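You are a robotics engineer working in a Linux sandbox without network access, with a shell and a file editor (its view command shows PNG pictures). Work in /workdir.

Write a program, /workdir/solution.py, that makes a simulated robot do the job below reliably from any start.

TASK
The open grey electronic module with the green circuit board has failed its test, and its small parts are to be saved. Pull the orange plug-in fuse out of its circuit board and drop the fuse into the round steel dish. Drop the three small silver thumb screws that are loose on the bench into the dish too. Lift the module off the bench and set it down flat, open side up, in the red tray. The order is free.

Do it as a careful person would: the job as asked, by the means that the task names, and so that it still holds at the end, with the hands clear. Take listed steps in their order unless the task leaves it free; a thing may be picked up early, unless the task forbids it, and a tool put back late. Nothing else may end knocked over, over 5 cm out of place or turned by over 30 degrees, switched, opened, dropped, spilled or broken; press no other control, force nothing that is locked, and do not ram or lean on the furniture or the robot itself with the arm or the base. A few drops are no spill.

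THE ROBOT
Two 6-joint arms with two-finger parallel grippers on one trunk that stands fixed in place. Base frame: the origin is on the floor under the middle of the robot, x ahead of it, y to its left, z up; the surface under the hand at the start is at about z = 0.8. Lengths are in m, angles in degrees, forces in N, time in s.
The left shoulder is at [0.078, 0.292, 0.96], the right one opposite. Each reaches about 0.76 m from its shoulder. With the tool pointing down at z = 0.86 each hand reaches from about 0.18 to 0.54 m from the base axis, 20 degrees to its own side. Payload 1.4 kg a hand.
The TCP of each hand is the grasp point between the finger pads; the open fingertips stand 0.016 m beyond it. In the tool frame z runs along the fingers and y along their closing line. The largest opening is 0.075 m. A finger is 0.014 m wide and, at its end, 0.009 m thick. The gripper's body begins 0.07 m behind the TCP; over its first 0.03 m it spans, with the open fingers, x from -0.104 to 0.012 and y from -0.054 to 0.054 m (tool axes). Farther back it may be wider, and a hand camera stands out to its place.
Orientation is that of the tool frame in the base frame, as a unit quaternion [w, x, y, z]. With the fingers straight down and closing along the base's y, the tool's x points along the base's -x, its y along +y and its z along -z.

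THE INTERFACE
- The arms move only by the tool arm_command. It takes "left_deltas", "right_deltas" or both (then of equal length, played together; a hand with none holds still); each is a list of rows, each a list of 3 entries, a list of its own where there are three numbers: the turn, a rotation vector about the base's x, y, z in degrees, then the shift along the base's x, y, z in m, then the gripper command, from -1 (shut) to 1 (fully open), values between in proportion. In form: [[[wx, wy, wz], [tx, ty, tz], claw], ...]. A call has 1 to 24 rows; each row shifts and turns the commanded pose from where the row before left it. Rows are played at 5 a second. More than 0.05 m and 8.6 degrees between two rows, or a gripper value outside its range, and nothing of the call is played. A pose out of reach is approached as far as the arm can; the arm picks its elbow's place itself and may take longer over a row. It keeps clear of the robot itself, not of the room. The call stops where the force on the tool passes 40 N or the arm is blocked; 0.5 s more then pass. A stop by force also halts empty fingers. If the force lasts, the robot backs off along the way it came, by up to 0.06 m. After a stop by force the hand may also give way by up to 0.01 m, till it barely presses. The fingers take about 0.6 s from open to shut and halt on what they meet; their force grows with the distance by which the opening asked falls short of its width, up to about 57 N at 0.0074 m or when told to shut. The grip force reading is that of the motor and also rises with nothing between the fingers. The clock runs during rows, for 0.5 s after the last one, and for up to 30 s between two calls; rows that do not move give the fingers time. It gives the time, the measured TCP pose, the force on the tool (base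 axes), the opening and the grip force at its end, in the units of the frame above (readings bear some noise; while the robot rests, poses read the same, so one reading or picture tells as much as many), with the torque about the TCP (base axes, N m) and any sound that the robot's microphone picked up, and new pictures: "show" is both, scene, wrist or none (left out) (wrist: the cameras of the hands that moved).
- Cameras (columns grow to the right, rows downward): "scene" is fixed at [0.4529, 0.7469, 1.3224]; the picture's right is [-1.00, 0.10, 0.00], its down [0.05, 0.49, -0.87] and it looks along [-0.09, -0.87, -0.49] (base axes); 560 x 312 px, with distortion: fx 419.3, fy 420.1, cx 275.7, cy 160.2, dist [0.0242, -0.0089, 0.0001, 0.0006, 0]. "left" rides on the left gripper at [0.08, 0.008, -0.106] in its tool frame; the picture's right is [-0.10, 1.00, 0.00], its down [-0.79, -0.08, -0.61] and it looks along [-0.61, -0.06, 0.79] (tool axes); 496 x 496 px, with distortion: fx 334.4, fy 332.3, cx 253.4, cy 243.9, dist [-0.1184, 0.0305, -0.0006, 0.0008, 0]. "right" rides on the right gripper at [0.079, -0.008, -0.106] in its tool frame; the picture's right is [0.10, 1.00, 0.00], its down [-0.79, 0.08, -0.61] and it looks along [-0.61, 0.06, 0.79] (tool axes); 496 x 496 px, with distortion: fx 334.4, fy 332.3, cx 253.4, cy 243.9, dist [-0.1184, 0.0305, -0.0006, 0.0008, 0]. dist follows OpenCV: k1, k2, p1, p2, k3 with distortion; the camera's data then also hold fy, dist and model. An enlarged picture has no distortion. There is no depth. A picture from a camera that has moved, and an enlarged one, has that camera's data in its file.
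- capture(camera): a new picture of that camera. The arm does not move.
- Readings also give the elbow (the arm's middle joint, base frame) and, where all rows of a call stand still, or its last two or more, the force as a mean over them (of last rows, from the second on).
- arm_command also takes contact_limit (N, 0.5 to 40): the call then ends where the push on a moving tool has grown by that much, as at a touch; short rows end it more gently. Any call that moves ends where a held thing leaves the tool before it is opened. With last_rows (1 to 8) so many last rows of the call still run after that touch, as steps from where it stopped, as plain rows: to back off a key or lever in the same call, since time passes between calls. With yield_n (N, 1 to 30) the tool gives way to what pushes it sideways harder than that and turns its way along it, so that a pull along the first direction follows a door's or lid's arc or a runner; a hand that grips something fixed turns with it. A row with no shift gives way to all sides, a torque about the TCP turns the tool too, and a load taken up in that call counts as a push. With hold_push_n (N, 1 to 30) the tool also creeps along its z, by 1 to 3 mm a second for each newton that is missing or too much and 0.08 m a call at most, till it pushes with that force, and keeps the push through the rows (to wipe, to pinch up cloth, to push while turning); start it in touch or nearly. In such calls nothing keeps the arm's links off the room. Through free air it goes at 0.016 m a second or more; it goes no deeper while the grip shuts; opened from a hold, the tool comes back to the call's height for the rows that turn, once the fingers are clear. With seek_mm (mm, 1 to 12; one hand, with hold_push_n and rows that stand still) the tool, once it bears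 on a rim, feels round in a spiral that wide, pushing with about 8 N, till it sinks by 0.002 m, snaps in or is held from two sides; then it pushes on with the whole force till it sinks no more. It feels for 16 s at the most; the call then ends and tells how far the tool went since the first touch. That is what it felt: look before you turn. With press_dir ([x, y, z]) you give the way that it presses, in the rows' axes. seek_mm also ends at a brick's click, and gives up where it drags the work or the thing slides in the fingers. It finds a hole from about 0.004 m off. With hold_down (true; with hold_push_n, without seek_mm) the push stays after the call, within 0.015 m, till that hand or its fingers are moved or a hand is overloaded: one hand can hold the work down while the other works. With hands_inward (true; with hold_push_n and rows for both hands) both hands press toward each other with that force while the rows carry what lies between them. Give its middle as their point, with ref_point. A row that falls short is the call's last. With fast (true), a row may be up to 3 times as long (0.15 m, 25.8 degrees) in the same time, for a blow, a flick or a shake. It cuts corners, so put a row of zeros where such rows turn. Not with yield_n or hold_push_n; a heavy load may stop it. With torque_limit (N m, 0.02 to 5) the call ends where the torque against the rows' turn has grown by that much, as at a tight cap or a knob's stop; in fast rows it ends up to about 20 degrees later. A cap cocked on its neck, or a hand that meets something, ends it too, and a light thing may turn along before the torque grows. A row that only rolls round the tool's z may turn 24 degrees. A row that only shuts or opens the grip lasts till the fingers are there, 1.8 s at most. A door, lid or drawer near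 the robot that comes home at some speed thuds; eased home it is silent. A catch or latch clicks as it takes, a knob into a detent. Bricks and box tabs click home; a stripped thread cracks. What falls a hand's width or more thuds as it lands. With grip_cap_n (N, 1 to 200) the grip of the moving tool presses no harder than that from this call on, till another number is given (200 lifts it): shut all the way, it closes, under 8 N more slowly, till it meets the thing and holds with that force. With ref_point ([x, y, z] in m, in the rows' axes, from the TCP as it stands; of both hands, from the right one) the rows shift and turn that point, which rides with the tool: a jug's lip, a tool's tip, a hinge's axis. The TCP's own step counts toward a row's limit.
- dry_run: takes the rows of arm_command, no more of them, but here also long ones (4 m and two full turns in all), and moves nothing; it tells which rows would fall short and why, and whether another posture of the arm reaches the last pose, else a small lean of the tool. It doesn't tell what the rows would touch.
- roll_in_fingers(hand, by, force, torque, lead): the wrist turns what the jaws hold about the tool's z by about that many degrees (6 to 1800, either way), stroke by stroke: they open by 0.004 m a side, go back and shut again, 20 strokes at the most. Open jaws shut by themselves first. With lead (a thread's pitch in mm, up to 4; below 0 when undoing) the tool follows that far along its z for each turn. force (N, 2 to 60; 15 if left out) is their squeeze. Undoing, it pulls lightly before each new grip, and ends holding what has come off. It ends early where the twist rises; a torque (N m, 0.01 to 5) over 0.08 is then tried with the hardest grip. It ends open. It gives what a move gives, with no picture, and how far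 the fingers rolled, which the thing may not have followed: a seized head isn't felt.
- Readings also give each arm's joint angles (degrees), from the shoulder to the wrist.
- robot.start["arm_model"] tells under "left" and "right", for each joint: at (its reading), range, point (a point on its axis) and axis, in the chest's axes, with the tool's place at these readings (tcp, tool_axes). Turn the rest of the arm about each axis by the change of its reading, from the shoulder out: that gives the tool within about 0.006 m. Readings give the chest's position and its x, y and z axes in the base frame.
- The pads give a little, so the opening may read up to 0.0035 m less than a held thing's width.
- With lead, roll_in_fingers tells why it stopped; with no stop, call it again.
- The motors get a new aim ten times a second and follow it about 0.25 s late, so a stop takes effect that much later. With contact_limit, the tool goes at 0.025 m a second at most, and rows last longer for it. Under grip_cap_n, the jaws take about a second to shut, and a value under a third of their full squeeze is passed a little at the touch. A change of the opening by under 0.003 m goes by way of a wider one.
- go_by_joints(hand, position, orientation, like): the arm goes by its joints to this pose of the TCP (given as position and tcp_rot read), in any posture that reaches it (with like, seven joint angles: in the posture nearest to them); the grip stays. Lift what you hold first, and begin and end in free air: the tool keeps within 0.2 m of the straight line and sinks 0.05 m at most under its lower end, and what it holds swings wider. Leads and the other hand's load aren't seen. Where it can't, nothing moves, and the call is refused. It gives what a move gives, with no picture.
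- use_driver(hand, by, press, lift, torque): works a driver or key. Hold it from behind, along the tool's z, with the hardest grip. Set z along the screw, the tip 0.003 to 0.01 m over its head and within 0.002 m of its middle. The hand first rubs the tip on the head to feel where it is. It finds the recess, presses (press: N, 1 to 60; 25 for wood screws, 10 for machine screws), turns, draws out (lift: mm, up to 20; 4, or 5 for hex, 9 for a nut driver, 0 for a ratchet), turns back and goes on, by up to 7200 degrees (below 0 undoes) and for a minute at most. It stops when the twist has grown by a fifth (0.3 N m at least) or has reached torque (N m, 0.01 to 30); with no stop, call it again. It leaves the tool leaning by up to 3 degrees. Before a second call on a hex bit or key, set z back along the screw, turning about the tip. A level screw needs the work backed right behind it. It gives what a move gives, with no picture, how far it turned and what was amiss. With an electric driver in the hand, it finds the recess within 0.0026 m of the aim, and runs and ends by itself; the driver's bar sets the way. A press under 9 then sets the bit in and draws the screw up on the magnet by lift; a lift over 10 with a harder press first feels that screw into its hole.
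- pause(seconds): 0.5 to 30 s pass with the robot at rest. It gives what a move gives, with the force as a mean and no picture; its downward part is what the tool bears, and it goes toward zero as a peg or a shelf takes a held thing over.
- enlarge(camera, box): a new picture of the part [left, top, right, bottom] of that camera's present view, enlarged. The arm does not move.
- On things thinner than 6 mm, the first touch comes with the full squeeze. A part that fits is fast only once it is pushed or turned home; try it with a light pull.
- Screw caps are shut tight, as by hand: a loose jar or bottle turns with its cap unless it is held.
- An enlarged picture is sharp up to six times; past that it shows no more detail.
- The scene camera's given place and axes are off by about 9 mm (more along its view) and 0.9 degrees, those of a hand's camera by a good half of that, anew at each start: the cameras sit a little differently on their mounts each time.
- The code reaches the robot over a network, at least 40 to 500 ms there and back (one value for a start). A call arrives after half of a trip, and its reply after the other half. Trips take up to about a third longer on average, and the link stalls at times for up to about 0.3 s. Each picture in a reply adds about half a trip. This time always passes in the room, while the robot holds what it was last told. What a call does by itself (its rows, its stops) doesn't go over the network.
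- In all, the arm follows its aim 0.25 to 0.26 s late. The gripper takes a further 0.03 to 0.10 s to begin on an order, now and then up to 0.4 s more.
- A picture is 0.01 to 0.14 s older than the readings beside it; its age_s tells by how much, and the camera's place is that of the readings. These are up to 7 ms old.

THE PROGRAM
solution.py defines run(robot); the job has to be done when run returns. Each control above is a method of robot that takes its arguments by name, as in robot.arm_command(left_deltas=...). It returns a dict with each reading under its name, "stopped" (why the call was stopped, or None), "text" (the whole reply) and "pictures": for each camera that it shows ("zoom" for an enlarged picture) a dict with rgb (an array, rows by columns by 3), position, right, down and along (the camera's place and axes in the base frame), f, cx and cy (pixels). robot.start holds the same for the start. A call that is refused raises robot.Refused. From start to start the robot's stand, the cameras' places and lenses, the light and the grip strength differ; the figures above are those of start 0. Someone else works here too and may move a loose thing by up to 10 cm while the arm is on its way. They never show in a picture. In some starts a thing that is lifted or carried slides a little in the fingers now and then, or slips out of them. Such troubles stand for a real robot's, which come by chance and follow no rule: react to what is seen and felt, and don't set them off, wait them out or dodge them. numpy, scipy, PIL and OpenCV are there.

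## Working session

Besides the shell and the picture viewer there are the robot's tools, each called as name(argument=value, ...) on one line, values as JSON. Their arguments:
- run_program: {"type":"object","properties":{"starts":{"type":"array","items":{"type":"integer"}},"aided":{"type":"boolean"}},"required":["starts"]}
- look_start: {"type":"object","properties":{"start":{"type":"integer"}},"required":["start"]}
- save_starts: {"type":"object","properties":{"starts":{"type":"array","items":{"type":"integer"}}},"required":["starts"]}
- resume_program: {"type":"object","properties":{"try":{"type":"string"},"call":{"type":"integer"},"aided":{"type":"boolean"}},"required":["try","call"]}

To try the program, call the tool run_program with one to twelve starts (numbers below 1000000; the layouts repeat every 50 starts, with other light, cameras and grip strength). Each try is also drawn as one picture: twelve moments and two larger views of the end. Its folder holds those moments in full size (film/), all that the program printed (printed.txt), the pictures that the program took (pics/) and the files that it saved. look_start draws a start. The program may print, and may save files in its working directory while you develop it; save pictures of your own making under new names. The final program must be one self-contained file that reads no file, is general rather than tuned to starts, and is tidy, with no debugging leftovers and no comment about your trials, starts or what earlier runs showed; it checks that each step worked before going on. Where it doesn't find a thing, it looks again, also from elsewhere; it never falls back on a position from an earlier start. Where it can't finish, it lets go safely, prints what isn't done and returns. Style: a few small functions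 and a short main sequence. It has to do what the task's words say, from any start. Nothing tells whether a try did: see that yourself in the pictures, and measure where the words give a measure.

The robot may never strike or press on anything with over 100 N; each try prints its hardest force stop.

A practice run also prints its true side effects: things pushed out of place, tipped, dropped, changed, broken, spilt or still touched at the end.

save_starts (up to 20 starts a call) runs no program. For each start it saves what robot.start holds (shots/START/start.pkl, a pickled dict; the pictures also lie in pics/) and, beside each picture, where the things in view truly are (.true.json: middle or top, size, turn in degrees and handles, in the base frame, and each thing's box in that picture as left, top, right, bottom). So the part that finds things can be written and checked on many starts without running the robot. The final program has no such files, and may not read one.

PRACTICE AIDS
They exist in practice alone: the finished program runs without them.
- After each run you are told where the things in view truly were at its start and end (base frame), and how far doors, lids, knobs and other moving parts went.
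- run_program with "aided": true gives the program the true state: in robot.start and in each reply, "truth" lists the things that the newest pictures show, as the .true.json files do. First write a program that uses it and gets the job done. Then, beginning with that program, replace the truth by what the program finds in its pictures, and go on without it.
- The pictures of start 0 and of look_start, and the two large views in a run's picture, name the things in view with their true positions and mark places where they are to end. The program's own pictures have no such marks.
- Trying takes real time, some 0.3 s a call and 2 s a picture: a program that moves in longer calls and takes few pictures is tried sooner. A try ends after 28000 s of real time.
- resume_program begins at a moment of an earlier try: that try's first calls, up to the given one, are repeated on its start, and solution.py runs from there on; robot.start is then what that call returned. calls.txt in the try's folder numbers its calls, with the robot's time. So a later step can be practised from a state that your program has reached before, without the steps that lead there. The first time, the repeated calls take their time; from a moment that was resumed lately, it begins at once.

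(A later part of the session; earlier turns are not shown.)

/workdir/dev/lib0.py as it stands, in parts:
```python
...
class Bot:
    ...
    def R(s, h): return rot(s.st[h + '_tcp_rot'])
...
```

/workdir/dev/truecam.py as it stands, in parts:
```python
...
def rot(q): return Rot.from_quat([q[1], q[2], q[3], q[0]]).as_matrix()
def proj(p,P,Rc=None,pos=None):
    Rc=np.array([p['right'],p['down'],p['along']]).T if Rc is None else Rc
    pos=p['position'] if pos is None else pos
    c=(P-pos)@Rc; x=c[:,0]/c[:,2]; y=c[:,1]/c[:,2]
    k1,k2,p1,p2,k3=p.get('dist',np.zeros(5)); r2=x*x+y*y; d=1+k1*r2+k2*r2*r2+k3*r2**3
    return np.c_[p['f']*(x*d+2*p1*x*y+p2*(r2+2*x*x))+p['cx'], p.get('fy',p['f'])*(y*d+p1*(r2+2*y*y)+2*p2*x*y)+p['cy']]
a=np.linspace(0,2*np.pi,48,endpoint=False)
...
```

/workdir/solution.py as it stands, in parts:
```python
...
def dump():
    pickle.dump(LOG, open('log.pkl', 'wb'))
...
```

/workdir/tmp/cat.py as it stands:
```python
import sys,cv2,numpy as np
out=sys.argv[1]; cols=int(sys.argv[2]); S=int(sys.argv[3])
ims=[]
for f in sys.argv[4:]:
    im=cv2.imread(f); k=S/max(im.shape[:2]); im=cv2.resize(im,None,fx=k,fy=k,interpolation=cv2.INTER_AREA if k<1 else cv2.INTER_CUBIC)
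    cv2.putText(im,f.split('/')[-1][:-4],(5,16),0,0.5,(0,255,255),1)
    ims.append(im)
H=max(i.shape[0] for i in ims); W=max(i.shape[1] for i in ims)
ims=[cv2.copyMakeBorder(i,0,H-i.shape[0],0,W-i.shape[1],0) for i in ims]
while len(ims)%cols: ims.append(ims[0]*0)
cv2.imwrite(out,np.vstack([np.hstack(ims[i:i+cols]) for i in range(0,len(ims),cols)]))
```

View /workdir/tmp/a.png

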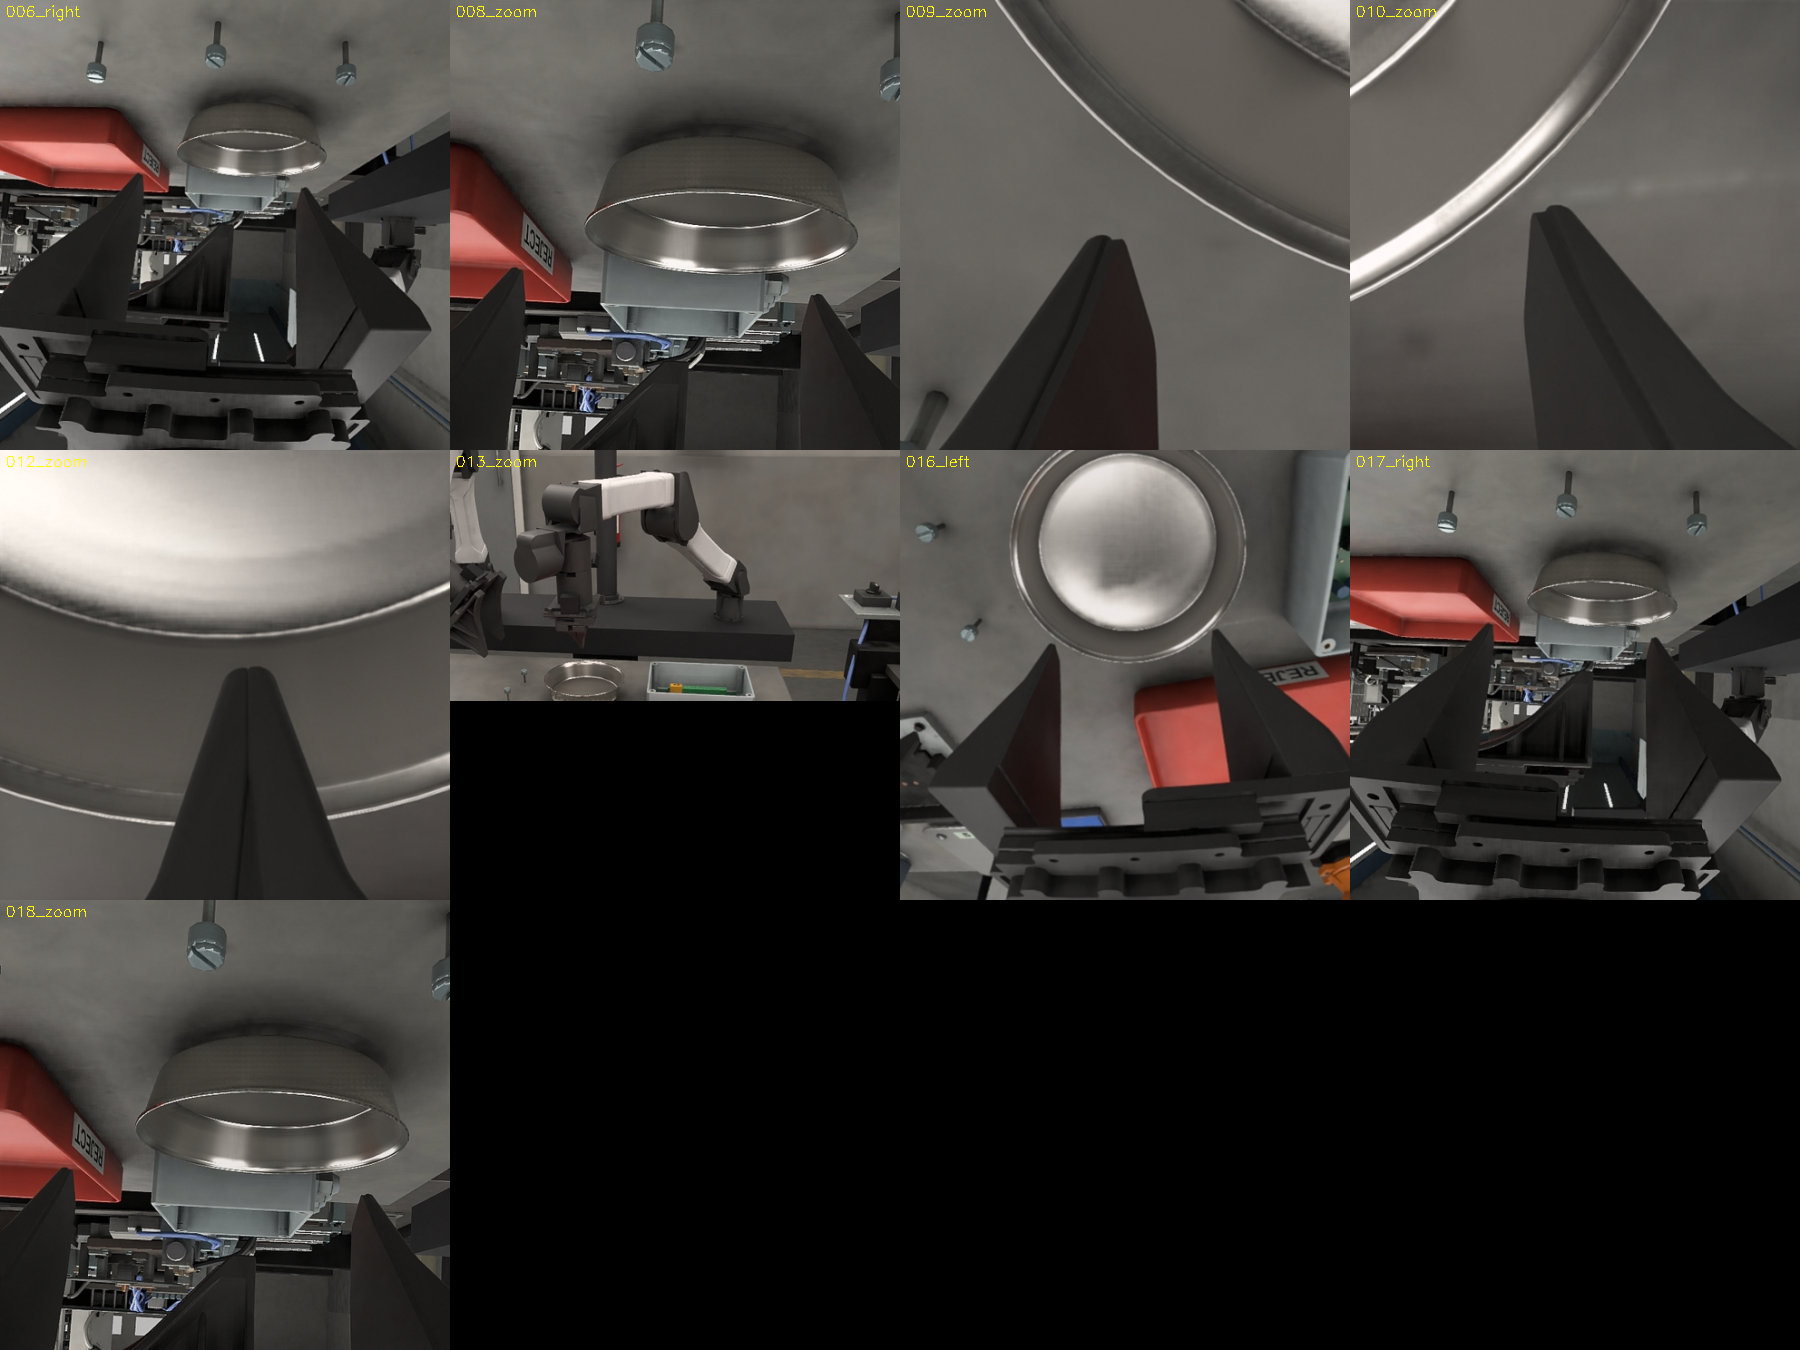

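```bash
cd /workdir; cat > tmp/prof.py <<'E'
import sys; sys.path.insert(0,'dev')
from featcam import *
L=pickle.load(open('runs/005_start6/log.pkl','rb'))
for t,s in L: 
    if 'left_position' in s: print(s['left_position'],s['left_tcp_rot'],[ (k,v) for k,v in s.items() if 'reach' in k or 'short' in k or 'clear' in k], s['stopped'])
st=L[5][1]; p=L[6][1]['pictures']['zoom']; p=st['pictures']['right']
tcp=np.array(st['left_position']); R=rot(st['left_tcp_rot']); s=0.0002
zz,xx=np.mgrid[-0.09:0.03:s,-0.11:0.04:s]
P=tcp+np.c_[xx.ravel(),np.full(xx.size,-0.04),zz.ravel()]@R.T
m=proj(p,P).reshape(*xx.shape,2).astype(np.float32)
o=cv2.remap(p['rgb'],m[...,0],m[...,1],cv2.INTER_CUBIC)[...,::-1]; o=(255*(o/255.)**0.45).astype(np.uint8).copy()
for i in range(0,o.shape[0],50): o[i,::4]=(0,255,255)
for i in range(0,o.shape[1],50): o[::4,i]=(0,255,255)
cv2.circle(o,(550,450),4,(0,0,255),-1)
cv2.imwrite('tmp/a.png',o)
# tips
np.set_printoptions(precision=1)
for h in('left','right'):
  out=[]
  for s in range(40):
    st=pickle.load(open(f'shots/{s}/start.pkl','rb')); p=st['pictures'][h]; tcp=np.array(st[h+'_position']); R=rot(st[h+'_tcp_rot'])
    g=cv2.GaussianBlur(p['rgb'].astype(np.float32).mean(2),(0,0),0.6); T=[]
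    for sg in(-1,1):
        u=proj(p,(tcp+R@[0.003,sg*0.0385,0.016])[None])[0].astype(int); w=g[u[1]-22:u[1]+30,u[0]-25:u[0]+26]
        bg=np.median(w[:8]); fg=np.percentile(w[-8:],15)
        if bg<fg*1.6 or w[:8].std()>10: continue
        n,lab=cv2.connectedComponents((w<(bg+fg)/2).astype(np.uint8)); k=np.bincount(lab[-1][lab[-1]>0]).argmax(); ys,xs=np.nonzero(lab==k)
        if ys.min()<3: continue
        uv=np.array([xs[ys<=ys.min()+1].mean()+u[0]-25,ys.min()-0.5+u[1]-22])
        K=np.array([[p['f'],0,p['cx']],[0,p['fy'],p['cy']],[0,0,1]]); r=cv2.undistortPoints(uv[None,None],K,p['dist'])[0,0]
        d=R.T@(np.array([p['right'],p['down'],p['along']]).T@[*r,1]); c=R.T@(p['position']-tcp)
        T.append(c+d*(0.016-c[2])/d[2])
    if len(T)==2: out.append(np.r_[(T[0]+T[1])[:2]/2,(T[1]-T[0])[:2],c]*1000)
  out=np.array(out); print(h,len(out),'mid x,y; diff x,y; mount',out.mean(0),out.std(0))
E
python3 tmp/prof.py
```

```text
[0.2407, 0.4816, 1.0318] [-0.003, -0.002, 1.0, 0.006] [] None
[0.2408, 0.4816, 1.0318] [-0.003, -0.002, 1.0, 0.006] [] None
[0.3951, 0.0075, 0.934] [0.001, 0.001, 1.0, -0.007] [('left hand out of reach, approached as far as the arm can', 'row 18 (row 18: joint 4 at its end (1 is at the shoulder); short by 0.009 m and 0.0 degrees)')] None
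[0.3994, 0.0046, 0.9314] [0.007, 0.001, 1.0, -0.009] [('left hand out of reach, approached as far as the arm can', 'row 1 (row 1: joint 4 at its end (1 is at the shoulder); short by 0.007 m and 1.0 degrees)')] None
[0.3985, 0.0048, 0.9305] [0.005, 0.001, 1.0, -0.007] [] None
[0.3984, 0.0048, 0.9305] [0.005, 0.001, 1.0, -0.007] [] None
[0.3963, 0.0065, 0.9262] [0.001, 0.002, 1.0, -0.001] [] None
[0.3968, 0.0067, 0.9262] [0.001, 0.001, 1.0, -0.002] [] None
[0.3945, 0.0051, 0.9272] [0.005, 0.052, 0.999, -0.003] [('left hand out of reach, approached as far as the arm can', 'row 2 (row 2: joint 4 at its end (1 is at the shoulder); short by 0.003 m and 7.0 degrees)')] None
left 3 mid x,y; diff x,y; mount [   4.7   -1.2   -0.4   78.3   79.3    8.  -106.2] [3.6 1.6 0.9 3.8 1.1 0.5 0.6]
right 25 mid x,y; diff x,y; mount [   4.4   -0.4    0.5   78.4   79.4   -7.7 -106.5] [2.9 3.3 1.6 4.5 0.5 0.4 0.7]
```

View /workdir/tmp/a.png

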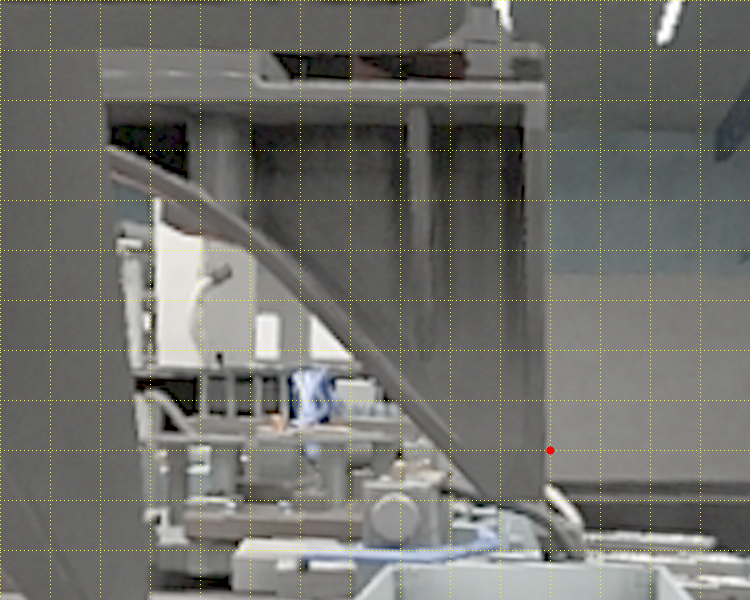

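```bash
cd /workdir; cat > dev/core1.py <<'E'
import itertools
import cv2
import numpy as np
from scipy.ndimage import maximum_filter
from scipy.optimize import least_squares
from scipy.spatial.transform import Rotation

BENCH = 0.8
UP = np.array([0.0, 0.0, 1.0])
OPENING = 0.075
RIM = BENCH + 0.06
INSERTS = np.array([[-0.057, -0.082, 0], [-0.057, 0.082, 0], [0.057, 0.082, 0], [0.057, -0.082, 0]])

def turn(vector):
    return Rotation.from_rotvec(vector, degrees=True).as_matrix()

def turn_between(a, b):
    return Rotation.from_matrix(b @ a.T).as_rotvec(degrees=True)

def tool_axes(yaw, lean):
    return turn([0, 0, yaw]) @ turn([0, -lean, 0]) @ np.diag([-1.0, 1.0, -1.0])

def heading(vector):
    return np.degrees(np.arctan2(vector[1], vector[0]))

class View:
    def __init__(self, picture, pos=None, axes=None):
        rgb = picture["rgb"].astype(np.float32)
        self.pos = np.array(picture["position"]) if pos is None else pos
        self.axes = np.array([picture[k] for k in ("right", "down", "along")]).T if axes is None else axes
        self.lens = np.array([[picture["f"], 0, picture["cx"]], [0, picture.get("fy", picture["f"]), picture["cy"]], [0, 0, 1.0]])
        self.dist = np.array(picture.get("dist", np.zeros(5)), float)
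        level = rgb.mean(2, keepdims=True)
        self.rgb = rgb / np.median((rgb / (level + 1))[level[..., 0] >= np.median(level)], 0)
        self.grey = self.rgb.mean(2)

    def project(self, points):
        local = (np.asarray(points) - self.pos) @ self.axes
        x, y = np.moveaxis(local[..., :2] / np.maximum(local[..., 2:], 1e-3), -1, 0)
        k1, k2, p1, p2, k3 = self.dist
        r2 = np.minimum(x * x + y * y, 2.0)
        gain = 1 + r2 * (k1 + r2 * (k2 + r2 * k3))
        bent = np.stack([x * gain + 2 * p1 * x * y + p2 * (r2 + 2 * x * x), y * gain + 2 * p2 * x * y + p1 * (r2 + 2 * y * y)], -1)
        return bent * self.lens.diagonal()[:2] + self.lens[:2, 2]

    def rays(self, pixels):
        flat = cv2.undistortPoints(np.asarray(pixels, float).reshape(-1, 1, 2), self.lens, self.dist)[:, 0]
        rays = np.c_[flat, np.ones(len(flat))] @ self.axes.T
        return rays / np.linalg.norm(rays, axis=1, keepdims=True)

    def at_height(self, pixels, z):
        rays = self.rays(pixels)
        return self.pos + rays * (z - self.pos[2]) / np.minimum(rays[:, 2:], -1e-3)

    def flatten(self, image, centre, half, step, axes=np.eye(3)):
        ticks = np.arange(-half, half + step / 2, step)
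        points = centre + ticks[:, None, None] * axes[:, 0] + ticks[None, :, None] * axes[:, 1]
        pixels = self.project(points).astype(np.float32)
        return cv2.remap(image, pixels, None, cv2.INTER_LINEAR, borderMode=cv2.BORDER_REPLICATE), points, pixels

class Hand:
    def __init__(self, robot, side, state):
        self.robot, self.side, self.state = robot, side, state
        self.twist, self.shift, self.mount, self.claw = np.eye(3), np.zeros(3), None, 1.0

    def read(self, name):
        return np.array(self.state[f"{self.side}_{name}"])

    @property
    def read_axes(self):
        return Rotation.from_quat(self.read("tcp_rot"), scalar_first=True).as_matrix()

    @property
    def axes(self):
        return self.read_axes @ self.twist

    @property
    def pos(self):
        return self.read("position") + self.shift

    def view(self, picture):
        given = View(picture)
        mount = self.read_axes.T @ (given.pos - self.read("position")) if self.mount is None else self.mount
        return View(picture, self.pos + self.axes @ mount, self.axes @ self.read_axes.T @ given.axes)

    def look(self):
        reply = self.robot.capture(camera=self.side)
        return self.view(reply["pictures"][self.side])

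    def play(self, rows, **options):
        reply = self.robot.arm_command(**{f"{self.side}_deltas": rows}, **options)
        self.state.update(reply)
        return reply

    def step(self, shift=(0, 0, 0), spin=(0, 0, 0), pace=0.03, **options):
        shift, spin = np.array(shift, float), np.array(spin, float)
        count = int(np.ceil(max(np.linalg.norm(shift) / pace, np.linalg.norm(spin) / 7, 1)))
        rows = [[(spin / count).tolist(), (shift / count).tolist(), self.claw]] * count
        for first in range(0, count, 24):
            reply = self.play(rows[first:first + 24], **options)
            if reply["stopped"]:
                break
        return reply

    def move(self, pos, axes=None, within=0.01, **options):
        axes = self.axes if axes is None else axes
        for attempt in range(6):
            reply = self.step(pos - self.pos, turn_between(self.axes, axes), **options)
            if reply["stopped"] or np.linalg.norm(pos - self.pos) < within:
                break
        return not reply["stopped"]

    def grip(self, width, **options):
        self.claw = float(np.clip(2 * width / OPENING - 1, -1, 1))
        return self.step(**options)

def fingertip(view, guess):
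    left, top = np.round(guess).astype(int) - (28, 28)
    window = cv2.GaussianBlur(view.rgb.max(2), (0, 0), 0.6)[top:top + 68, left:left + 57]
    dark = np.percentile(window[-10:], 12)
    mask = cv2.morphologyEx((window < dark * 1.25 + 14).astype(np.uint8), cv2.MORPH_OPEN, np.ones((2, 2)))
    labels = cv2.connectedComponents(mask)[1]
    rows, cols = np.nonzero(labels == np.bincount(labels[-1], labels[-1] > 0).argmax())
    return np.array([cols[rows <= rows.min() + 1].mean() + left, rows.min() - 1.0 + top])

def calibrate_mount(hand, view):
    half = float(hand.read("opening")) / 2 + 0.0016
    tips = hand.pos + np.array([[0.0045, -half, 0.016], [0.0045, half, 0.016]]) @ hand.axes.T
    rays = view.rays([fingertip(view, guess) for guess in view.project(tips)])
    across = np.eye(3) - rays[:, :, None] * rays[:, None, :]
    pos = np.linalg.solve(across.sum(0), np.einsum("kij,kj->i", across, tips))
    note("mount", (hand.axes.T @ (pos - view.pos) * 1000).round(1), 'miss', (np.einsum("kij,kj->ki", across, tips - pos) * 1000).round(1))
    hand.mount = hand.axes.T @ (pos - hand.pos)

def insert_pixels(view, centre, axes):
    step = 0.0005
    flat, _, pixels = view.flatten(view.grey, centre, 0.15, step, axes)
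    radius = np.hypot(*np.mgrid[-8:9, -8:9]) * step
    pattern = cv2.GaussianBlur(np.clip((radius - 0.0016) / 0.0008, 0, 1).astype(np.float32), (0, 0), 1.0)
    score = np.pad(cv2.matchTemplate(flat, pattern, cv2.TM_CCOEFF_NORMED), 8)
    ring = (radius > 0.003) & (radius < 0.0042)
    boss = cv2.filter2D(flat, -1, ring / ring.sum())
    good = (score == maximum_filter(score, 15)) & (score > 0.7) & (boss > 80) & (cv2.blur(flat, (3, 3)) < 0.8 * boss)
    return pixels[good][np.argsort(-score[good])[:10]]

def fit_module(view, pixels, which, centre, axes, tilt):
    def errors(x):
        seen = view.project(centre + x[:3] / 1000 + INSERTS[which] @ (turn(x[3:]) @ axes).T)
        return np.r_[(seen - pixels).ravel() / 0.4, x / [50, 50, 15, tilt, tilt, 15]]
    fit = least_squares(errors, np.zeros(6), method="lm")
    return centre + fit.x[:3] / 1000, turn(fit.x[3:]) @ axes, 2 * fit.cost

def find_module(view, near, tilt=5.0):
    pixels = insert_pixels(view, near, np.eye(3))
    points = view.at_height(pixels, near[2]) if len(pixels) else []
    best = None
    for (a, b), (i, j) in itertools.product(itertools.permutations(range(len(points)), 2), ((0, 1), (1, 2), (0, 2))):
        seen, model = points[b] - points[a], INSERTS[j] - INSERTS[i]
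        if abs(np.linalg.norm(seen) / np.linalg.norm(model) - 1) > 0.16:
            continue
        axes = turn([0, 0, heading(seen) - heading(model)])
        centre = (points[a] + points[b]) / 2 - axes @ (INSERTS[i] + INSERTS[j]) / 2
        if np.linalg.norm(centre - near) > 0.06:
            continue
        gaps = np.linalg.norm((centre + INSERTS @ axes.T)[:, None] - points, axis=2)
        which = gaps.min(1) < 0.025
        centre, axes, cost = fit_module(view, pixels[gaps.argmin(1)[which]], which, centre, axes, tilt)
        if cost < 20 and (best is None or (which.sum(), -cost) > best[:2]):
            best = (which.sum(), -cost, centre, axes @ turn([0, 0, 180 * (axes[0, 0] < 0)]))
    return best

def level(hand, centre, axes):
    normal = axes[:, 2]
    fix = Rotation.align_vectors([UP], [normal])[0].as_matrix()
    centre = hand.pos + fix @ (centre - hand.pos)
    hand.twist = hand.read_axes.T @ fix @ hand.axes
    hand.shift = hand.shift + UP * (RIM - centre[2])
    return np.r_[centre[:2], RIM], fix @ axes
E
cat > dev/rec.py <<'E'

# ---- dev only ----
import pickle as _pickle, traceback as _tb
np.set_printoptions(precision=4, suppress=True, linewidth=220)
_NOTES = open('notes.txt', 'w'); _LOG = []
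def note(*a):
    print(*a, file=_NOTES); _NOTES.flush()
def _r(v, n=1): return np.round(np.array(v, float), n).tolist()
class _Rec:
    def __init__(s, robot): s._r = robot; s.start = robot.start; s.Refused = robot.Refused; _LOG.append(('start', {}, robot.start)); s.truth = robot.start.get('truth'); s.n = 0
    def __getattr__(s, name):
        f = getattr(s._r, name)
        def call(**kw):
            r = f(**kw); _LOG.append((name, kw, r)); s.n += 1
            if r.get('truth'): s.truth = r['truth']
            line = f"  #{s.n} {name}"
            for h in ('left', 'right'):
                if h + '_deltas' in kw and name == 'arm_command':
                    R = Rotation.from_quat(r[h + '_tcp_rot'], scalar_first=True).as_matrix()
                    line = f"  #{s.n} t={r['t']:.0f} {h[0].upper()} d={_r(np.sum([x[1] for x in kw[h+'_deltas']],0)*1000,0)} p={_r(np.array(r[h+'_position'])*1000)} rv={_r(turn_between(tool_axes(0,0),R))} F={r[h+'_wrist_force']} M={r[h+'_moment']} op={r[h+'_opening']*1000:.1f} gf={r[h+'_gripper_force']:.0f}"
            if name in ('capture', 'enlarge'): line += ' ' + kw['camera']
            known = ('stopped', 'text', 't', 'truth', 'pictures', 'chest position', 'chest axes')
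            extra = {k: v for k, v in r.items() if k not in known and not k.startswith(('left_', 'right_')) and 'joints allow' not in k}
            if r.get('stopped'): extra['stopped'] = r['stopped']
            note(line, str(extra)[:260] if extra else '')
            return r
        return call
_run = run
def run(robot):
    try: _run(_Rec(robot))
    except Exception: note(_tb.format_exc()); raise
    finally: _pickle.dump(_LOG, open('log.pkl', 'wb'))
E
cat > dev/e4.py <<'E'
def T(robot, name): return [(t['centre'], t['yaw'], t['tilt']) for t in robot.truth if t['name'] == name]
def run(robot):
    state = dict(robot.start); L, R = Hand(robot, 'left', state), Hand(robot, 'right', state)
    m = np.array(T(robot, 'electronic module')[0][0]) + [0.012, 0, 0.03]; tray = np.array(T(robot, 'reject tray')[0][0]); dish = np.array(T(robot, 'steel parts dish')[0][0])
    for h in (L, R): h.move(np.r_[h.pos[:2], max(h.pos[2], 0.96)])
    R.move(np.array([0.3, -0.3, 1.0]), tool_axes(0, 10))
    L.move(m + [-0.07, 0, 0.16], tool_axes(0, 15))
    v = L.look(); calibrate_mount(L, v); v = L.look()
    n, c, centre, axes = find_module(v, m); note('module', n, c, centre, turn_between(np.eye(3), axes))
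    centre, axes = level(L, centre, axes); note('level', centre, turn_between(np.eye(3), L.twist), L.shift)
    yaw = heading(axes[:, 0]); lean = 12
    L.grip(0.036)
    for hgt in (0.05, 0.025):
        fuse = centre + axes @ [-0.004, -0.04, -0.018]; A = tool_axes(yaw, lean)
        goal = fuse - A @ [-0.004, 0, 0.004]
        L.move(goal + UP * hgt, A, within=0.002)
        o = find_module(L.look(), centre, 1.0); note('track', o and (o[0], o[1], o[2], turn_between(np.eye(3), o[3])))
        if o: centre, axes = o[2:]
    fuse = centre + axes @ [-0.004, -0.04, -0.018]; goal = fuse - A @ [-0.004, 0, 0.004]
    L.move(goal, A, within=0.0015, pace=0.01); L.look()
    L.grip(0); L.step(); L.look()
    for i in range(9):
        L.step([0, 0, 0.004], show='wrist' if i % 3 == 2 else 'none'); note('   ', T(robot, 'electronic module'), T(robot, 'plug-in fuse'))
    L.step([0, 0, 0.03], show='both')
    d = dish + [0, 0, 0.07]; A = tool_axes(heading(d - [0.06, 0.3, 0]), 25)
    L.move(d, A); L.look(); L.move(d - UP * 0.06); L.look(); L.grip(0.036); L.look(); L.move(d + UP * 0.04)
    note('   ', T(robot, 'plug-in fuse'))
    # module
    L.move(m + [-0.07, 0.03, 0.14], tool_axes(0, 15))
    n, c, centre, axes = find_module(L.look(), m); note('module', n, c, centre, turn_between(np.eye(3), axes))
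    centre, axes = level(L, centre, axes); yaw = heading(axes[:, 0]); A = tool_axes(yaw, 52)
    goal = centre + axes @ [0.0, 0.0885, -0.015]
    L.move(goal + [-0.03, 0, 0.06], A, within=0.003)
    o = find_module(L.look(), centre, 1.0); note('track', o and (o[0], o[1], o[2], turn_between(np.eye(3), o[3])))
    if o: centre, axes = o[2:]
    goal = centre + axes @ [0.0, 0.0885, -0.015]
    L.move(goal + [0, 0, 0.04], A, within=0.003); L.look()
    L.move(goal, A, within=0.002, pace=0.01); L.look(); robot.capture(camera='scene')
    L.grip(0); L.step(); L.look(); note('   ', T(robot, 'electronic module'))
    for i in range(6):
        L.step([0, 0, 0.012], pace=0.006); note('   ', T(robot, 'electronic module'))
    L.look(); robot.enlarge(camera='scene', box=[140, 60, 480, 312]); robot.pause(seconds=1)
    want = tray + [-0.1125 + 0.089 + 0.012, 0.02, 0]; d = want - m; d[2] = 0
    p0 = L.pos
    for i in range(4):
        L.step(d / 4, pace=0.015); note('   ', T(robot, 'electronic module'))
    robot.enlarge(camera='scene', box=[140, 60, 480, 312])
    for i in range(12):
        L.step([0, 0, -0.007], pace=0.004); note('   ', T(robot, 'electronic module'), T(robot, 'reject tray'))
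        if L.pos[2] < goal[2] + 0.003: break
    L.look(); robot.enlarge(camera='scene', box=[140, 60, 480, 312])
    L.grip(0.03); note('   ', T(robot, 'electronic module'))
    L.step([-0.03, 0, 0.06], pace=0.015); L.look()
E
cat dev/core1.py dev/e4.py dev/rec.py > solution.py
```

```text
(no output)
```

run_program(starts=[3], aided=true)

```text
start 3: the program crashed; ended at 39 s after 43 calls; force stops 0; side effects: none; picture: runs/006_start3/film.png
truly, at the start (base frame, m): electronic module middle [0.488, 0.17, 0.83], turned -90.0 degrees; plug-in fuse middle [0.496, 0.13, 0.828], turned -90.0 degrees; steel parts dish middle [0.48, -0.04, 0.821], turned -90.0 degrees; lid thumb screw middle [0.43, -0.17, 0.813], turned -90.0 degrees; lid thumb screw middle [0.51, -0.18, 0.813], turned -90.0 degrees; lid thumb screw middle [0.59, -0.16, 0.813], turned -90.0 degrees; reject tray middle [0.73, 0.07, 0.82], turned -90.0 degrees; left bench drawer middle [0.47, -0.15, 0.675], slid to 0.0 (shut 0.0, open 0.36)
truly, at the end (base frame, m): electronic module middle [0.53, -0.032, 0.872], turned -135.0 degrees; plug-in fuse middle [0.508, -0.066, 0.87], turned -135.0 degrees; steel parts dish middle [0.472, -0.071, 0.822], turned -94.0 degrees; lid thumb screw middle [0.43, -0.17, 0.813], turned -90.0 degrees; lid thumb screw middle [0.51, -0.18, 0.813], turned -90.0 degrees; lid thumb screw middle [0.59, -0.16, 0.813], turned -90.0 degrees; reject tray middle [0.73, 0.07, 0.82], turned -90.0 degrees; left bench drawer middle [0.47, -0.15, 0.675], slid to 0.0 (shut 0.0, open 0.36)
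truly, parts that move: left bench drawer slides from 0 (shut) to 360 (open) mm: 0 at the start, 0 to 0 on the way, 0 at the end
Traceback (most recent call last):
  File "solution.py", line 261, in run
    try: _run(_Rec(robot))
         ~~~~^^^^^^^^^^^^^
  File "solution.py", line 208, in run
    n, c, centre, axes = find_module(L.look(), m); note('module', n, c, centre, turn_between(np.eye(3), axes))
    ^^^^^^^^^^^^^^^^^^
TypeError: cannot unpack non-iterable NoneType object
```

```bash
cd /workdir; R=$(ls -dt runs/*start3 | head -1); echo $R; cat $R/notes.txt | cut -c1-260; python3 tmp/cat.py tmp/a.png 6 320 $(ls $R/pics/*.png | tail -n +5)
```

```text
runs/006_start3
  #1 t=1 L d=[0.0, 0.0, 0.0] p=[259.7, 460.5, 1030.8] rv=[0.9, 0.1, 0.2] F=[-0.2, -0.8, 0.3] M=[-0.01, 0.0, -0.02] op=75.2 gf=0 
  #2 t=2 R d=[0.0, 0.0, 76.0] p=[398.8, -299.8, 953.6] rv=[-0.3, 1.0, 0.5] F=[-1.6, -0.9, -2.1] M=[0.0, -0.03, 0.05] op=74.9 gf=0 
  #3 t=3 R d=[-99.0, -0.0, 46.0] p=[305.0, -299.3, 1006.9] rv=[-0.1, -11.4, 0.2] F=[2.4, 0.2, 2.3] M=[-0.03, -0.08, 0.07] op=74.9 gf=0 
  #4 t=6 L d=[170.0, -290.0, -11.0] p=[428.1, 166.4, 1022.8] rv=[-0.5, -15.1, -0.1] F=[-8.2, 4.6, -5.6] M=[-0.06, -0.02, -0.09] op=75.2 gf=0 
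  #5 capture left {'taken': ''}
mount [ 3.2  2.3 -9.4] miss [[ 0.1 -0.   0.1]
 [-0.1  0.  -0.1]]
  #6 capture left {'taken': ''}
module 4 -0.46625581250560577 [0.5053 0.165  0.8565] [-1.4938  0.2644  0.5017]
level [0.5061 0.1694 0.86  ] [-1.4439 -0.2533  0.3905] [0.     0.     0.0031]
  #7 t=8 L d=[0.0, 0.0, 0.0] p=[429.0, 165.6, 1023.2] rv=[-0.6, -15.2, -0.2] F=[-4.0, 2.5, -3.0] M=[-0.05, -0.03, 0.02] op=36.4 gf=0 
  #8 t=10 L d=[69.0, -36.0, -131.0] p=[497.2, 134.8, 893.5] rv=[-0.6, -11.9, 1.0] F=[-10.3, 4.2, -1.1] M=[0.04, 0.0, -0.05] op=36.4 gf=0 
  #9 t=11 L d=[0.0, -6.0, -2.0] p=[497.8, 131.2, 892.6] rv=[-1.4, -11.9, 0.7] F=[-5.7, 2.9, -0.3] M=[0.04, 0.04, -0.03] op=36.4 gf=0 
  #10 t=12 L d=[-0.0, -2.0, -1.0] p=[498.3, 129.0, 889.5] rv=[-1.6, -11.6, 0.6] F=[-10.7, 4.8, -1.5] M=[0.1, -0.07, -0.03] op=36.4 gf=0 
  #11 t=13 L d=[-1.0, 0.0, 2.0] p=[498.3, 127.9, 892.1] rv=[-1.5, -11.7, 0.6] F=[5.1, -3.0, 1.2] M=[0.0, 0.08, -0.07] op=36.4 gf=0 
  #12 capture left {'taken': ''}
track (np.int64(2), np.float64(-0.012118719638111446), array([0.5032, 0.168 , 0.8616]), array([ 0.009 , -0.0062,  0.4913]))
  #13 t=14 L d=[-3.0, -0.0, -24.0] p=[494.7, 128.3, 866.7] rv=[-1.5, -11.2, 1.0] F=[4.8, -2.4, 1.0] M=[0.07, 0.06, -0.04] op=36.4 gf=0 
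  #14 capture left {'taken': ''}
track (np.int64(2), np.float64(-0.0006057396433113994), array([0.5029, 0.1681, 0.8619]), array([ 0.002 , -0.0014,  0.4813]))
  #15 t=15 L d=[-0.0, -0.0, -23.0] p=[495.3, 125.9, 848.3] rv=[-1.7, -12.2, 0.8] F=[2.1, -0.8, 0.3] M=[0.0, 0.07, -0.01] op=36.4 gf=0 
  #16 t=16 L d=[-1.0, 2.0, -4.0] p=[494.3, 126.8, 844.5] rv=[-1.6, -12.1, 0.8] F=[1.2, 0.2, 0.8] M=[0.02, 0.03, 0.0] op=36.4 gf=0 
  #17 capture left {'taken': ''}
  #18 t=17 L d=[0.0, 0.0, 0.0] p=[494.2, 127.6, 844.5] rv=[-1.5, -11.9, 0.9] F=[-3.2, 1.7, 0.5] M=[-0.01, 0.01, -0.04] op=20.3 gf=58 
  #19 t=18 L d=[0.0, 0.0, 0.0] p=[494.2, 127.6, 844.5] rv=[-1.5, -11.9, 0.9] F=[-3.1, 1.5, 0.6] M=[-0.02, -0.02, 0.02] op=20.3 gf=58 
  #20 capture left {'taken': ''}
  #21 t=19 L d=[0.0, 0.0, 4.0] p=[494.3, 128.0, 844.6] rv=[-1.5, -11.9, 0.9] F=[-9.7, 3.1, -2.3] M=[-0.06, -0.1, -0.02] op=20.3 gf=57 
    [([0.488, 0.169, 0.83], -90.0, 0)] [([0.496, 0.129, 0.828], -90.0, 0)]
  #22 t=20 L d=[0.0, 0.0, 4.0] p=[494.2, 128.0, 844.8] rv=[-1.5, -11.8, 0.9] F=[-9.7, 4.4, -2.5] M=[-0.1, -0.11, 0.0] op=20.3 gf=58 
    [([0.488, 0.169, 0.83], -90.0, 0)] [([0.496, 0.129, 0.828], -90.0, 0)]
  #23 t=21 L d=[0.0, 0.0, 4.0] p=[493.4, 128.4, 845.0] rv=[-1.4, -11.6, 0.9] F=[-4.5, 1.3, -3.5] M=[-0.19, -0.22, -0.01] op=20.3 gf=58 
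    [([0.487, 0.17, 0.83], -90.0, 0)] [([0.495, 0.13, 0.828], -90.0, 0)]
  #24 t=21 L d=[0.0, 0.0, 4.0] p=[490.2, 128.7, 846.5] rv=[-1.1, -10.7, 0.9] F=[-8.1, 2.1, -4.8] M=[-0.18, -0.12, 0.01] op=20.3 gf=58 
    [([0.484, 0.171, 0.832], -90.0, 1)] [([0.492, 0.131, 0.829], -90.0, 1)]
  #25 t=22 L d=[0.0, 0.0, 4.0] p=[490.2, 129.3, 848.5] rv=[-1.0, -10.4, 0.9] F=[-12.0, 3.9, -5.2] M=[-0.14, -0.1, 0.02] op=20.3 gf=58 
    [([0.483, 0.171, 0.834], -90.0, 1)] [([0.491, 0.131, 0.831], -90.0, 2)]
  #26 t=23 L d=[0.0, 0.0, 4.0] p=[490.4, 128.5, 851.1] rv=[-1.0, -10.3, 0.9] F=[-5.8, 2.1, -4.8] M=[-0.12, -0.06, 0.01] op=20.3 gf=58 
    [([0.484, 0.171, 0.836], -90.0, 2)] [([0.492, 0.13, 0.834], -90.0, 2)]
  #27 t=24 L d=[0.0, 0.0, 4.0] p=[489.2, 129.3, 852.6] rv=[-0.9, -9.9, 0.8] F=[-5.4, 3.0, -5.5] M=[-0.14, -0.06, 0.03] op=20.3 gf=58 
    [([0.482, 0.171, 0.838], -90.0, 2)] [([0.49, 0.131, 0.835], -90.0, 2)]
  #28 t=25 L d=[0.0, 0.0, 4.0] p=[489.7, 128.9, 856.1] rv=[-0.9, -10.0, 0.8] F=[-4.5, 1.7, -6.6] M=[-0.11, -0.09, -0.04] op=20.3 gf=58 
    [([0.483, 0.171, 0.841], -90.0, 2)] [([0.491, 0.131, 0.839], -90.0, 2)]
  #29 t=26 L d=[0.0, 0.0, 4.0] p=[490.7, 128.5, 860.6] rv=[-1.0, -10.0, 0.9] F=[-6.1, 2.9, -5.0] M=[-0.15, -0.12, -0.01] op=20.3 gf=58 
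    [([0.484, 0.17, 0.846], -90.0, 2)] [([0.492, 0.13, 0.843], -90.0, 2)]
  #30 t=26 L d=[0.0, 0.0, 30.0] p=[490.7, 128.7, 887.3] rv=[-0.8, -9.6, 0.8] F=[-4.0, 1.6, -8.3] M=[-0.15, -0.11, -0.03] op=20.3 gf=59 
  #31 t=29 L d=[-11.0, -169.0, 1.0] p=[472.7, -27.7, 896.6] rv=[-10.1, -21.2, -37.9] F=[-6.8, 7.4, -1.6] M=[-0.09, 0.39, -0.05] op=20.3 gf=58 
  #32 t=29 L d=[7.0, -12.0, -9.0] p=[477.3, -41.4, 894.9] rv=[-10.0, -23.2, -38.7] F=[-3.3, 3.3, 1.2] M=[0.17, 0.38, -0.01] op=20.3 gf=58 
  #33 capture left {'taken': ''}
  #34 t=31 L d=[3.0, 1.0, -67.0] p=[503.3, -64.4, 885.0] rv=[-13.5, -32.7, -38.3] F=[-2.5, 1.2, 13.5] M=[0.18, 0.39, 0.0] op=20.3 gf=58 
  #35 t=32 L d=[-23.0, 24.0, -57.0] p=[504.3, -63.5, 881.8] rv=[-13.5, -32.0, -38.3] F=[-8.4, 6.7, 23.4] M=[0.04, 0.23, 0.04] op=20.4 gf=58 
  #36 t=33 L d=[-24.0, 24.0, -54.0] p=[509.1, -68.2, 887.0] rv=[-14.6, -32.5, -38.2] F=[-9.0, 8.3, -0.8] M=[-0.05, 0.0, -0.02] op=20.4 gf=58 {'stops so far': 1, 'stopped in row 3 (left hand)': 'the arm was blocked; the commanded pose is now the measured one', 
  #37 capture left {'taken': ''}
  #38 t=34 L d=[0.0, 0.0, 0.0] p=[505.6, -65.0, 880.4] rv=[-14.1, -30.9, -38.3] F=[-4.5, 4.2, 0.1] M=[-0.07, -0.04, 0.0] op=35.7 gf=0 {'stops so far': 1}
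  #39 capture left {'taken': ''}
  #40 t=36 L d=[-26.0, 25.0, 47.0] p=[478.2, -39.5, 915.9] rv=[-13.5, -30.0, -38.4] F=[2.9, -2.9, -0.1] M=[-0.07, -0.08, -0.01] op=35.7 gf=0 {'stops so far': 1}
  #41 t=36 L d=[2.0, -1.0, 12.0] p=[475.6, -37.1, 921.0] rv=[-13.4, -29.5, -38.3] F=[2.1, -1.3, -1.3] M=[0.0, -0.01, 0.02] op=35.7 gf=0 {'stops so far': 1}
    [([0.508, -0.066, 0.87], -135.0, 1)]
  #42 t=39 L d=[-46.0, 237.0, 76.0] p=[433.9, 197.0, 998.9] rv=[-1.6, -15.2, -0.5] F=[1.4, -0.8, -1.3] M=[-0.03, -0.06, -0.08] op=35.7 gf=0 {'stops so far': 1}
  #43 capture left {'taken': ''}
Traceback (most recent call last):
  File "solution.py", line 261, in run
    try: _run(_Rec(robot))
         ~~~~^^^^^^^^^^^^^
  File "solution.py", line 208, in run
    n, c, centre, axes = find_module(L.look(), m); note('module', n, c, centre, turn_between(np.eye(3), axes))
    ^^^^^^^^^^^^^^^^^^
TypeError: cannot unpack non-iterable NoneType object
```

View /workdir/tmp/a.png

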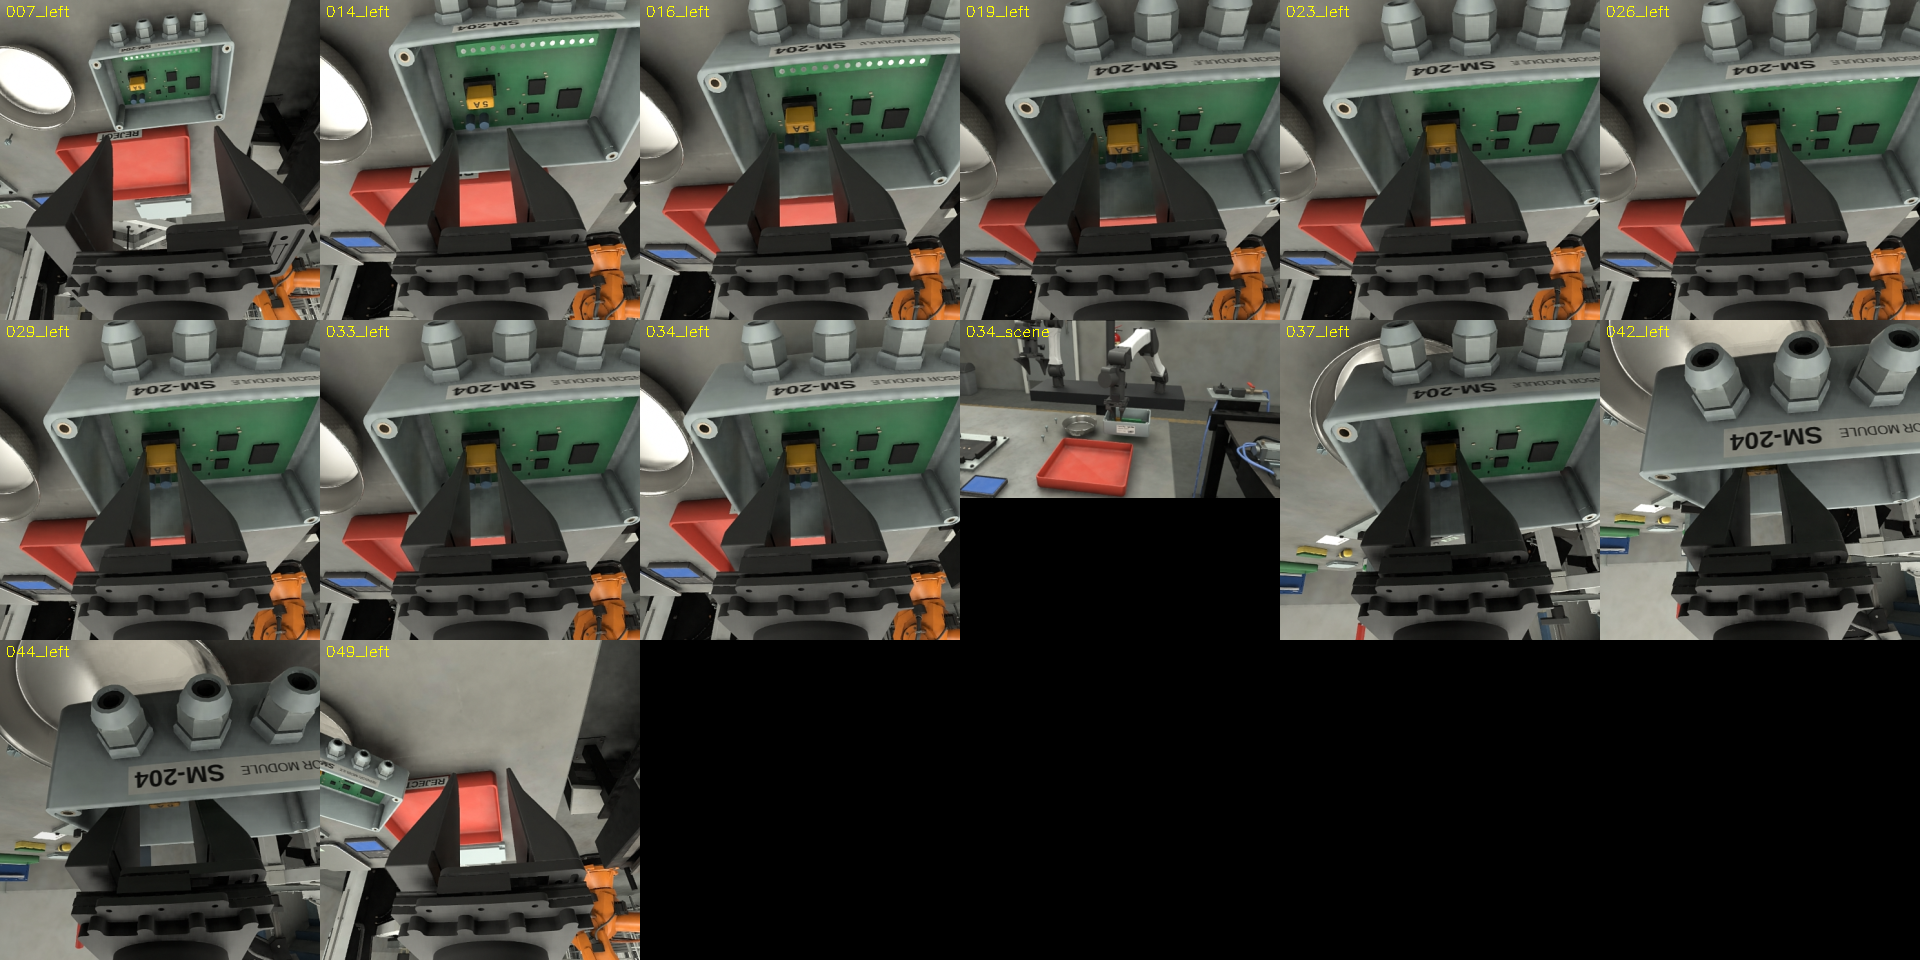

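```bash
cd /workdir; cat > dev/e5.py <<'E'
def T(robot, name): return [(t['centre'], t['yaw'], t['tilt']) for t in robot.truth if t['name'] == name]
def run(robot):
    state = dict(robot.start); L, R = Hand(robot, 'left', state), Hand(robot, 'right', state)
    m = np.array(T(robot, 'electronic module')[0][0]) + [0.012, 0, 0.03]
    for h in (L, R): h.move(np.r_[h.pos[:2], max(h.pos[2], 0.96)])
    R.move(np.array([0.33, -0.3, 0.95]), tool_axes(0, 10))
    # push test on the bare bench
    R.grip(0)
    for lean, roll in ((45, 0), (45, 90)):
        A = tool_axes(0, lean) @ turn([0, 0, roll])
        R.move(np.array([0.45, -0.32, 0.93]), A)
        if roll == 0: continue
        R.move(np.array([0.45, -0.32, 0.83]), A, within=0.003)
        R.step([0, 0, -0.04], contact_limit=5)
        for i in range(2): R.play([[[0, 0, 0], [0, 0, 0], -1]] * 10, hold_push_n=15, press_dir=[0, 0, -1], hold_down=True)
        r = robot.pause(seconds=1); note(r['right_wrist_force'], r['right_position'])
        R.step([0, 0, 0.03]); R.step([0, 0, 0.05])
    L.move(m + [-0.07, 0, 0.16], tool_axes(0, 15))
    v = L.look(); calibrate_mount(L, v); v = L.look()
    n, c, centre, axes = find_module(v, m)
    centre, axes = level(L, centre, axes)
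    yaw = heading(axes[:, 0]); lean = 12
    L.grip(0.036)
    fuse = centre + axes @ [-0.004, -0.04, -0.018]; A = tool_axes(yaw, lean)
    goal = fuse - A @ [-0.004, 0, 0.004]
    L.move(goal + UP * 0.025, A, within=0.003); L.move(goal, A, within=0.002)
    R.move(m + [-0.1, -0.3, 0.08], tool_axes(45, 40))
    for roll in (0, 90, -90):
      for az in (45, 65, 85):
        for lean in (35, 50):
            out = []
            for dx in (-0.03, 0.0, 0.04):
                A = tool_axes(az, lean) @ turn([0, 0, roll]); p = m + [dx, -0.0885, 0] - A[:, 2] * 0.012; p0 = p - A[:, 2] * 0.08
                r = robot._r.dry_run(right_deltas=[[turn_between(R.axes, A).tolist(), (p0 - R.pos).tolist(), -1], [[0, 0, 0], (p - p0).tolist(), -1]])
                out.append(r['text'].replace('right hand would fall short: ', '')[:95])
            note(roll, az, lean, out)
E
cat dev/core1.py dev/e5.py dev/rec.py > solution.py
```

```text
(no output)
```

run_program(starts=[3], aided=true)

```text
start 3: the program ran to its end; ended at 40 s after 77 calls; force stops 0; side effects: none; picture: runs/007_start3/film.png
truly, at the start (base frame, m): electronic module middle [0.488, 0.17, 0.83], turned -90.0 degrees; plug-in fuse middle [0.496, 0.13, 0.828], turned -90.0 degrees; steel parts dish middle [0.48, -0.04, 0.821], turned -90.0 degrees; lid thumb screw middle [0.43, -0.17, 0.813], turned -90.0 degrees; lid thumb screw middle [0.51, -0.18, 0.813], turned -90.0 degrees; lid thumb screw middle [0.59, -0.16, 0.813], turned -90.0 degrees; reject tray middle [0.73, 0.07, 0.82], turned -90.0 degrees; left bench drawer middle [0.47, -0.15, 0.675], slid to 0.0 (shut 0.0, open 0.36)
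truly, at the end (base frame, m): electronic module middle [0.488, 0.17, 0.83], turned -90.0 degrees; plug-in fuse middle [0.496, 0.13, 0.828], turned -90.0 degrees; steel parts dish middle [0.48, -0.04, 0.821], turned -90.0 degrees; lid thumb screw middle [0.43, -0.17, 0.813], turned -90.0 degrees; lid thumb screw middle [0.51, -0.18, 0.813], turned -90.0 degrees; lid thumb screw middle [0.59, -0.16, 0.813], turned -90.0 degrees; reject tray middle [0.73, 0.07, 0.82], turned -90.0 degrees
truly, parts that move: left bench drawer slides from 0 (shut) to 360 (open) mm: 0 at the start, 0 to 0 on the way, 0 at the end
```

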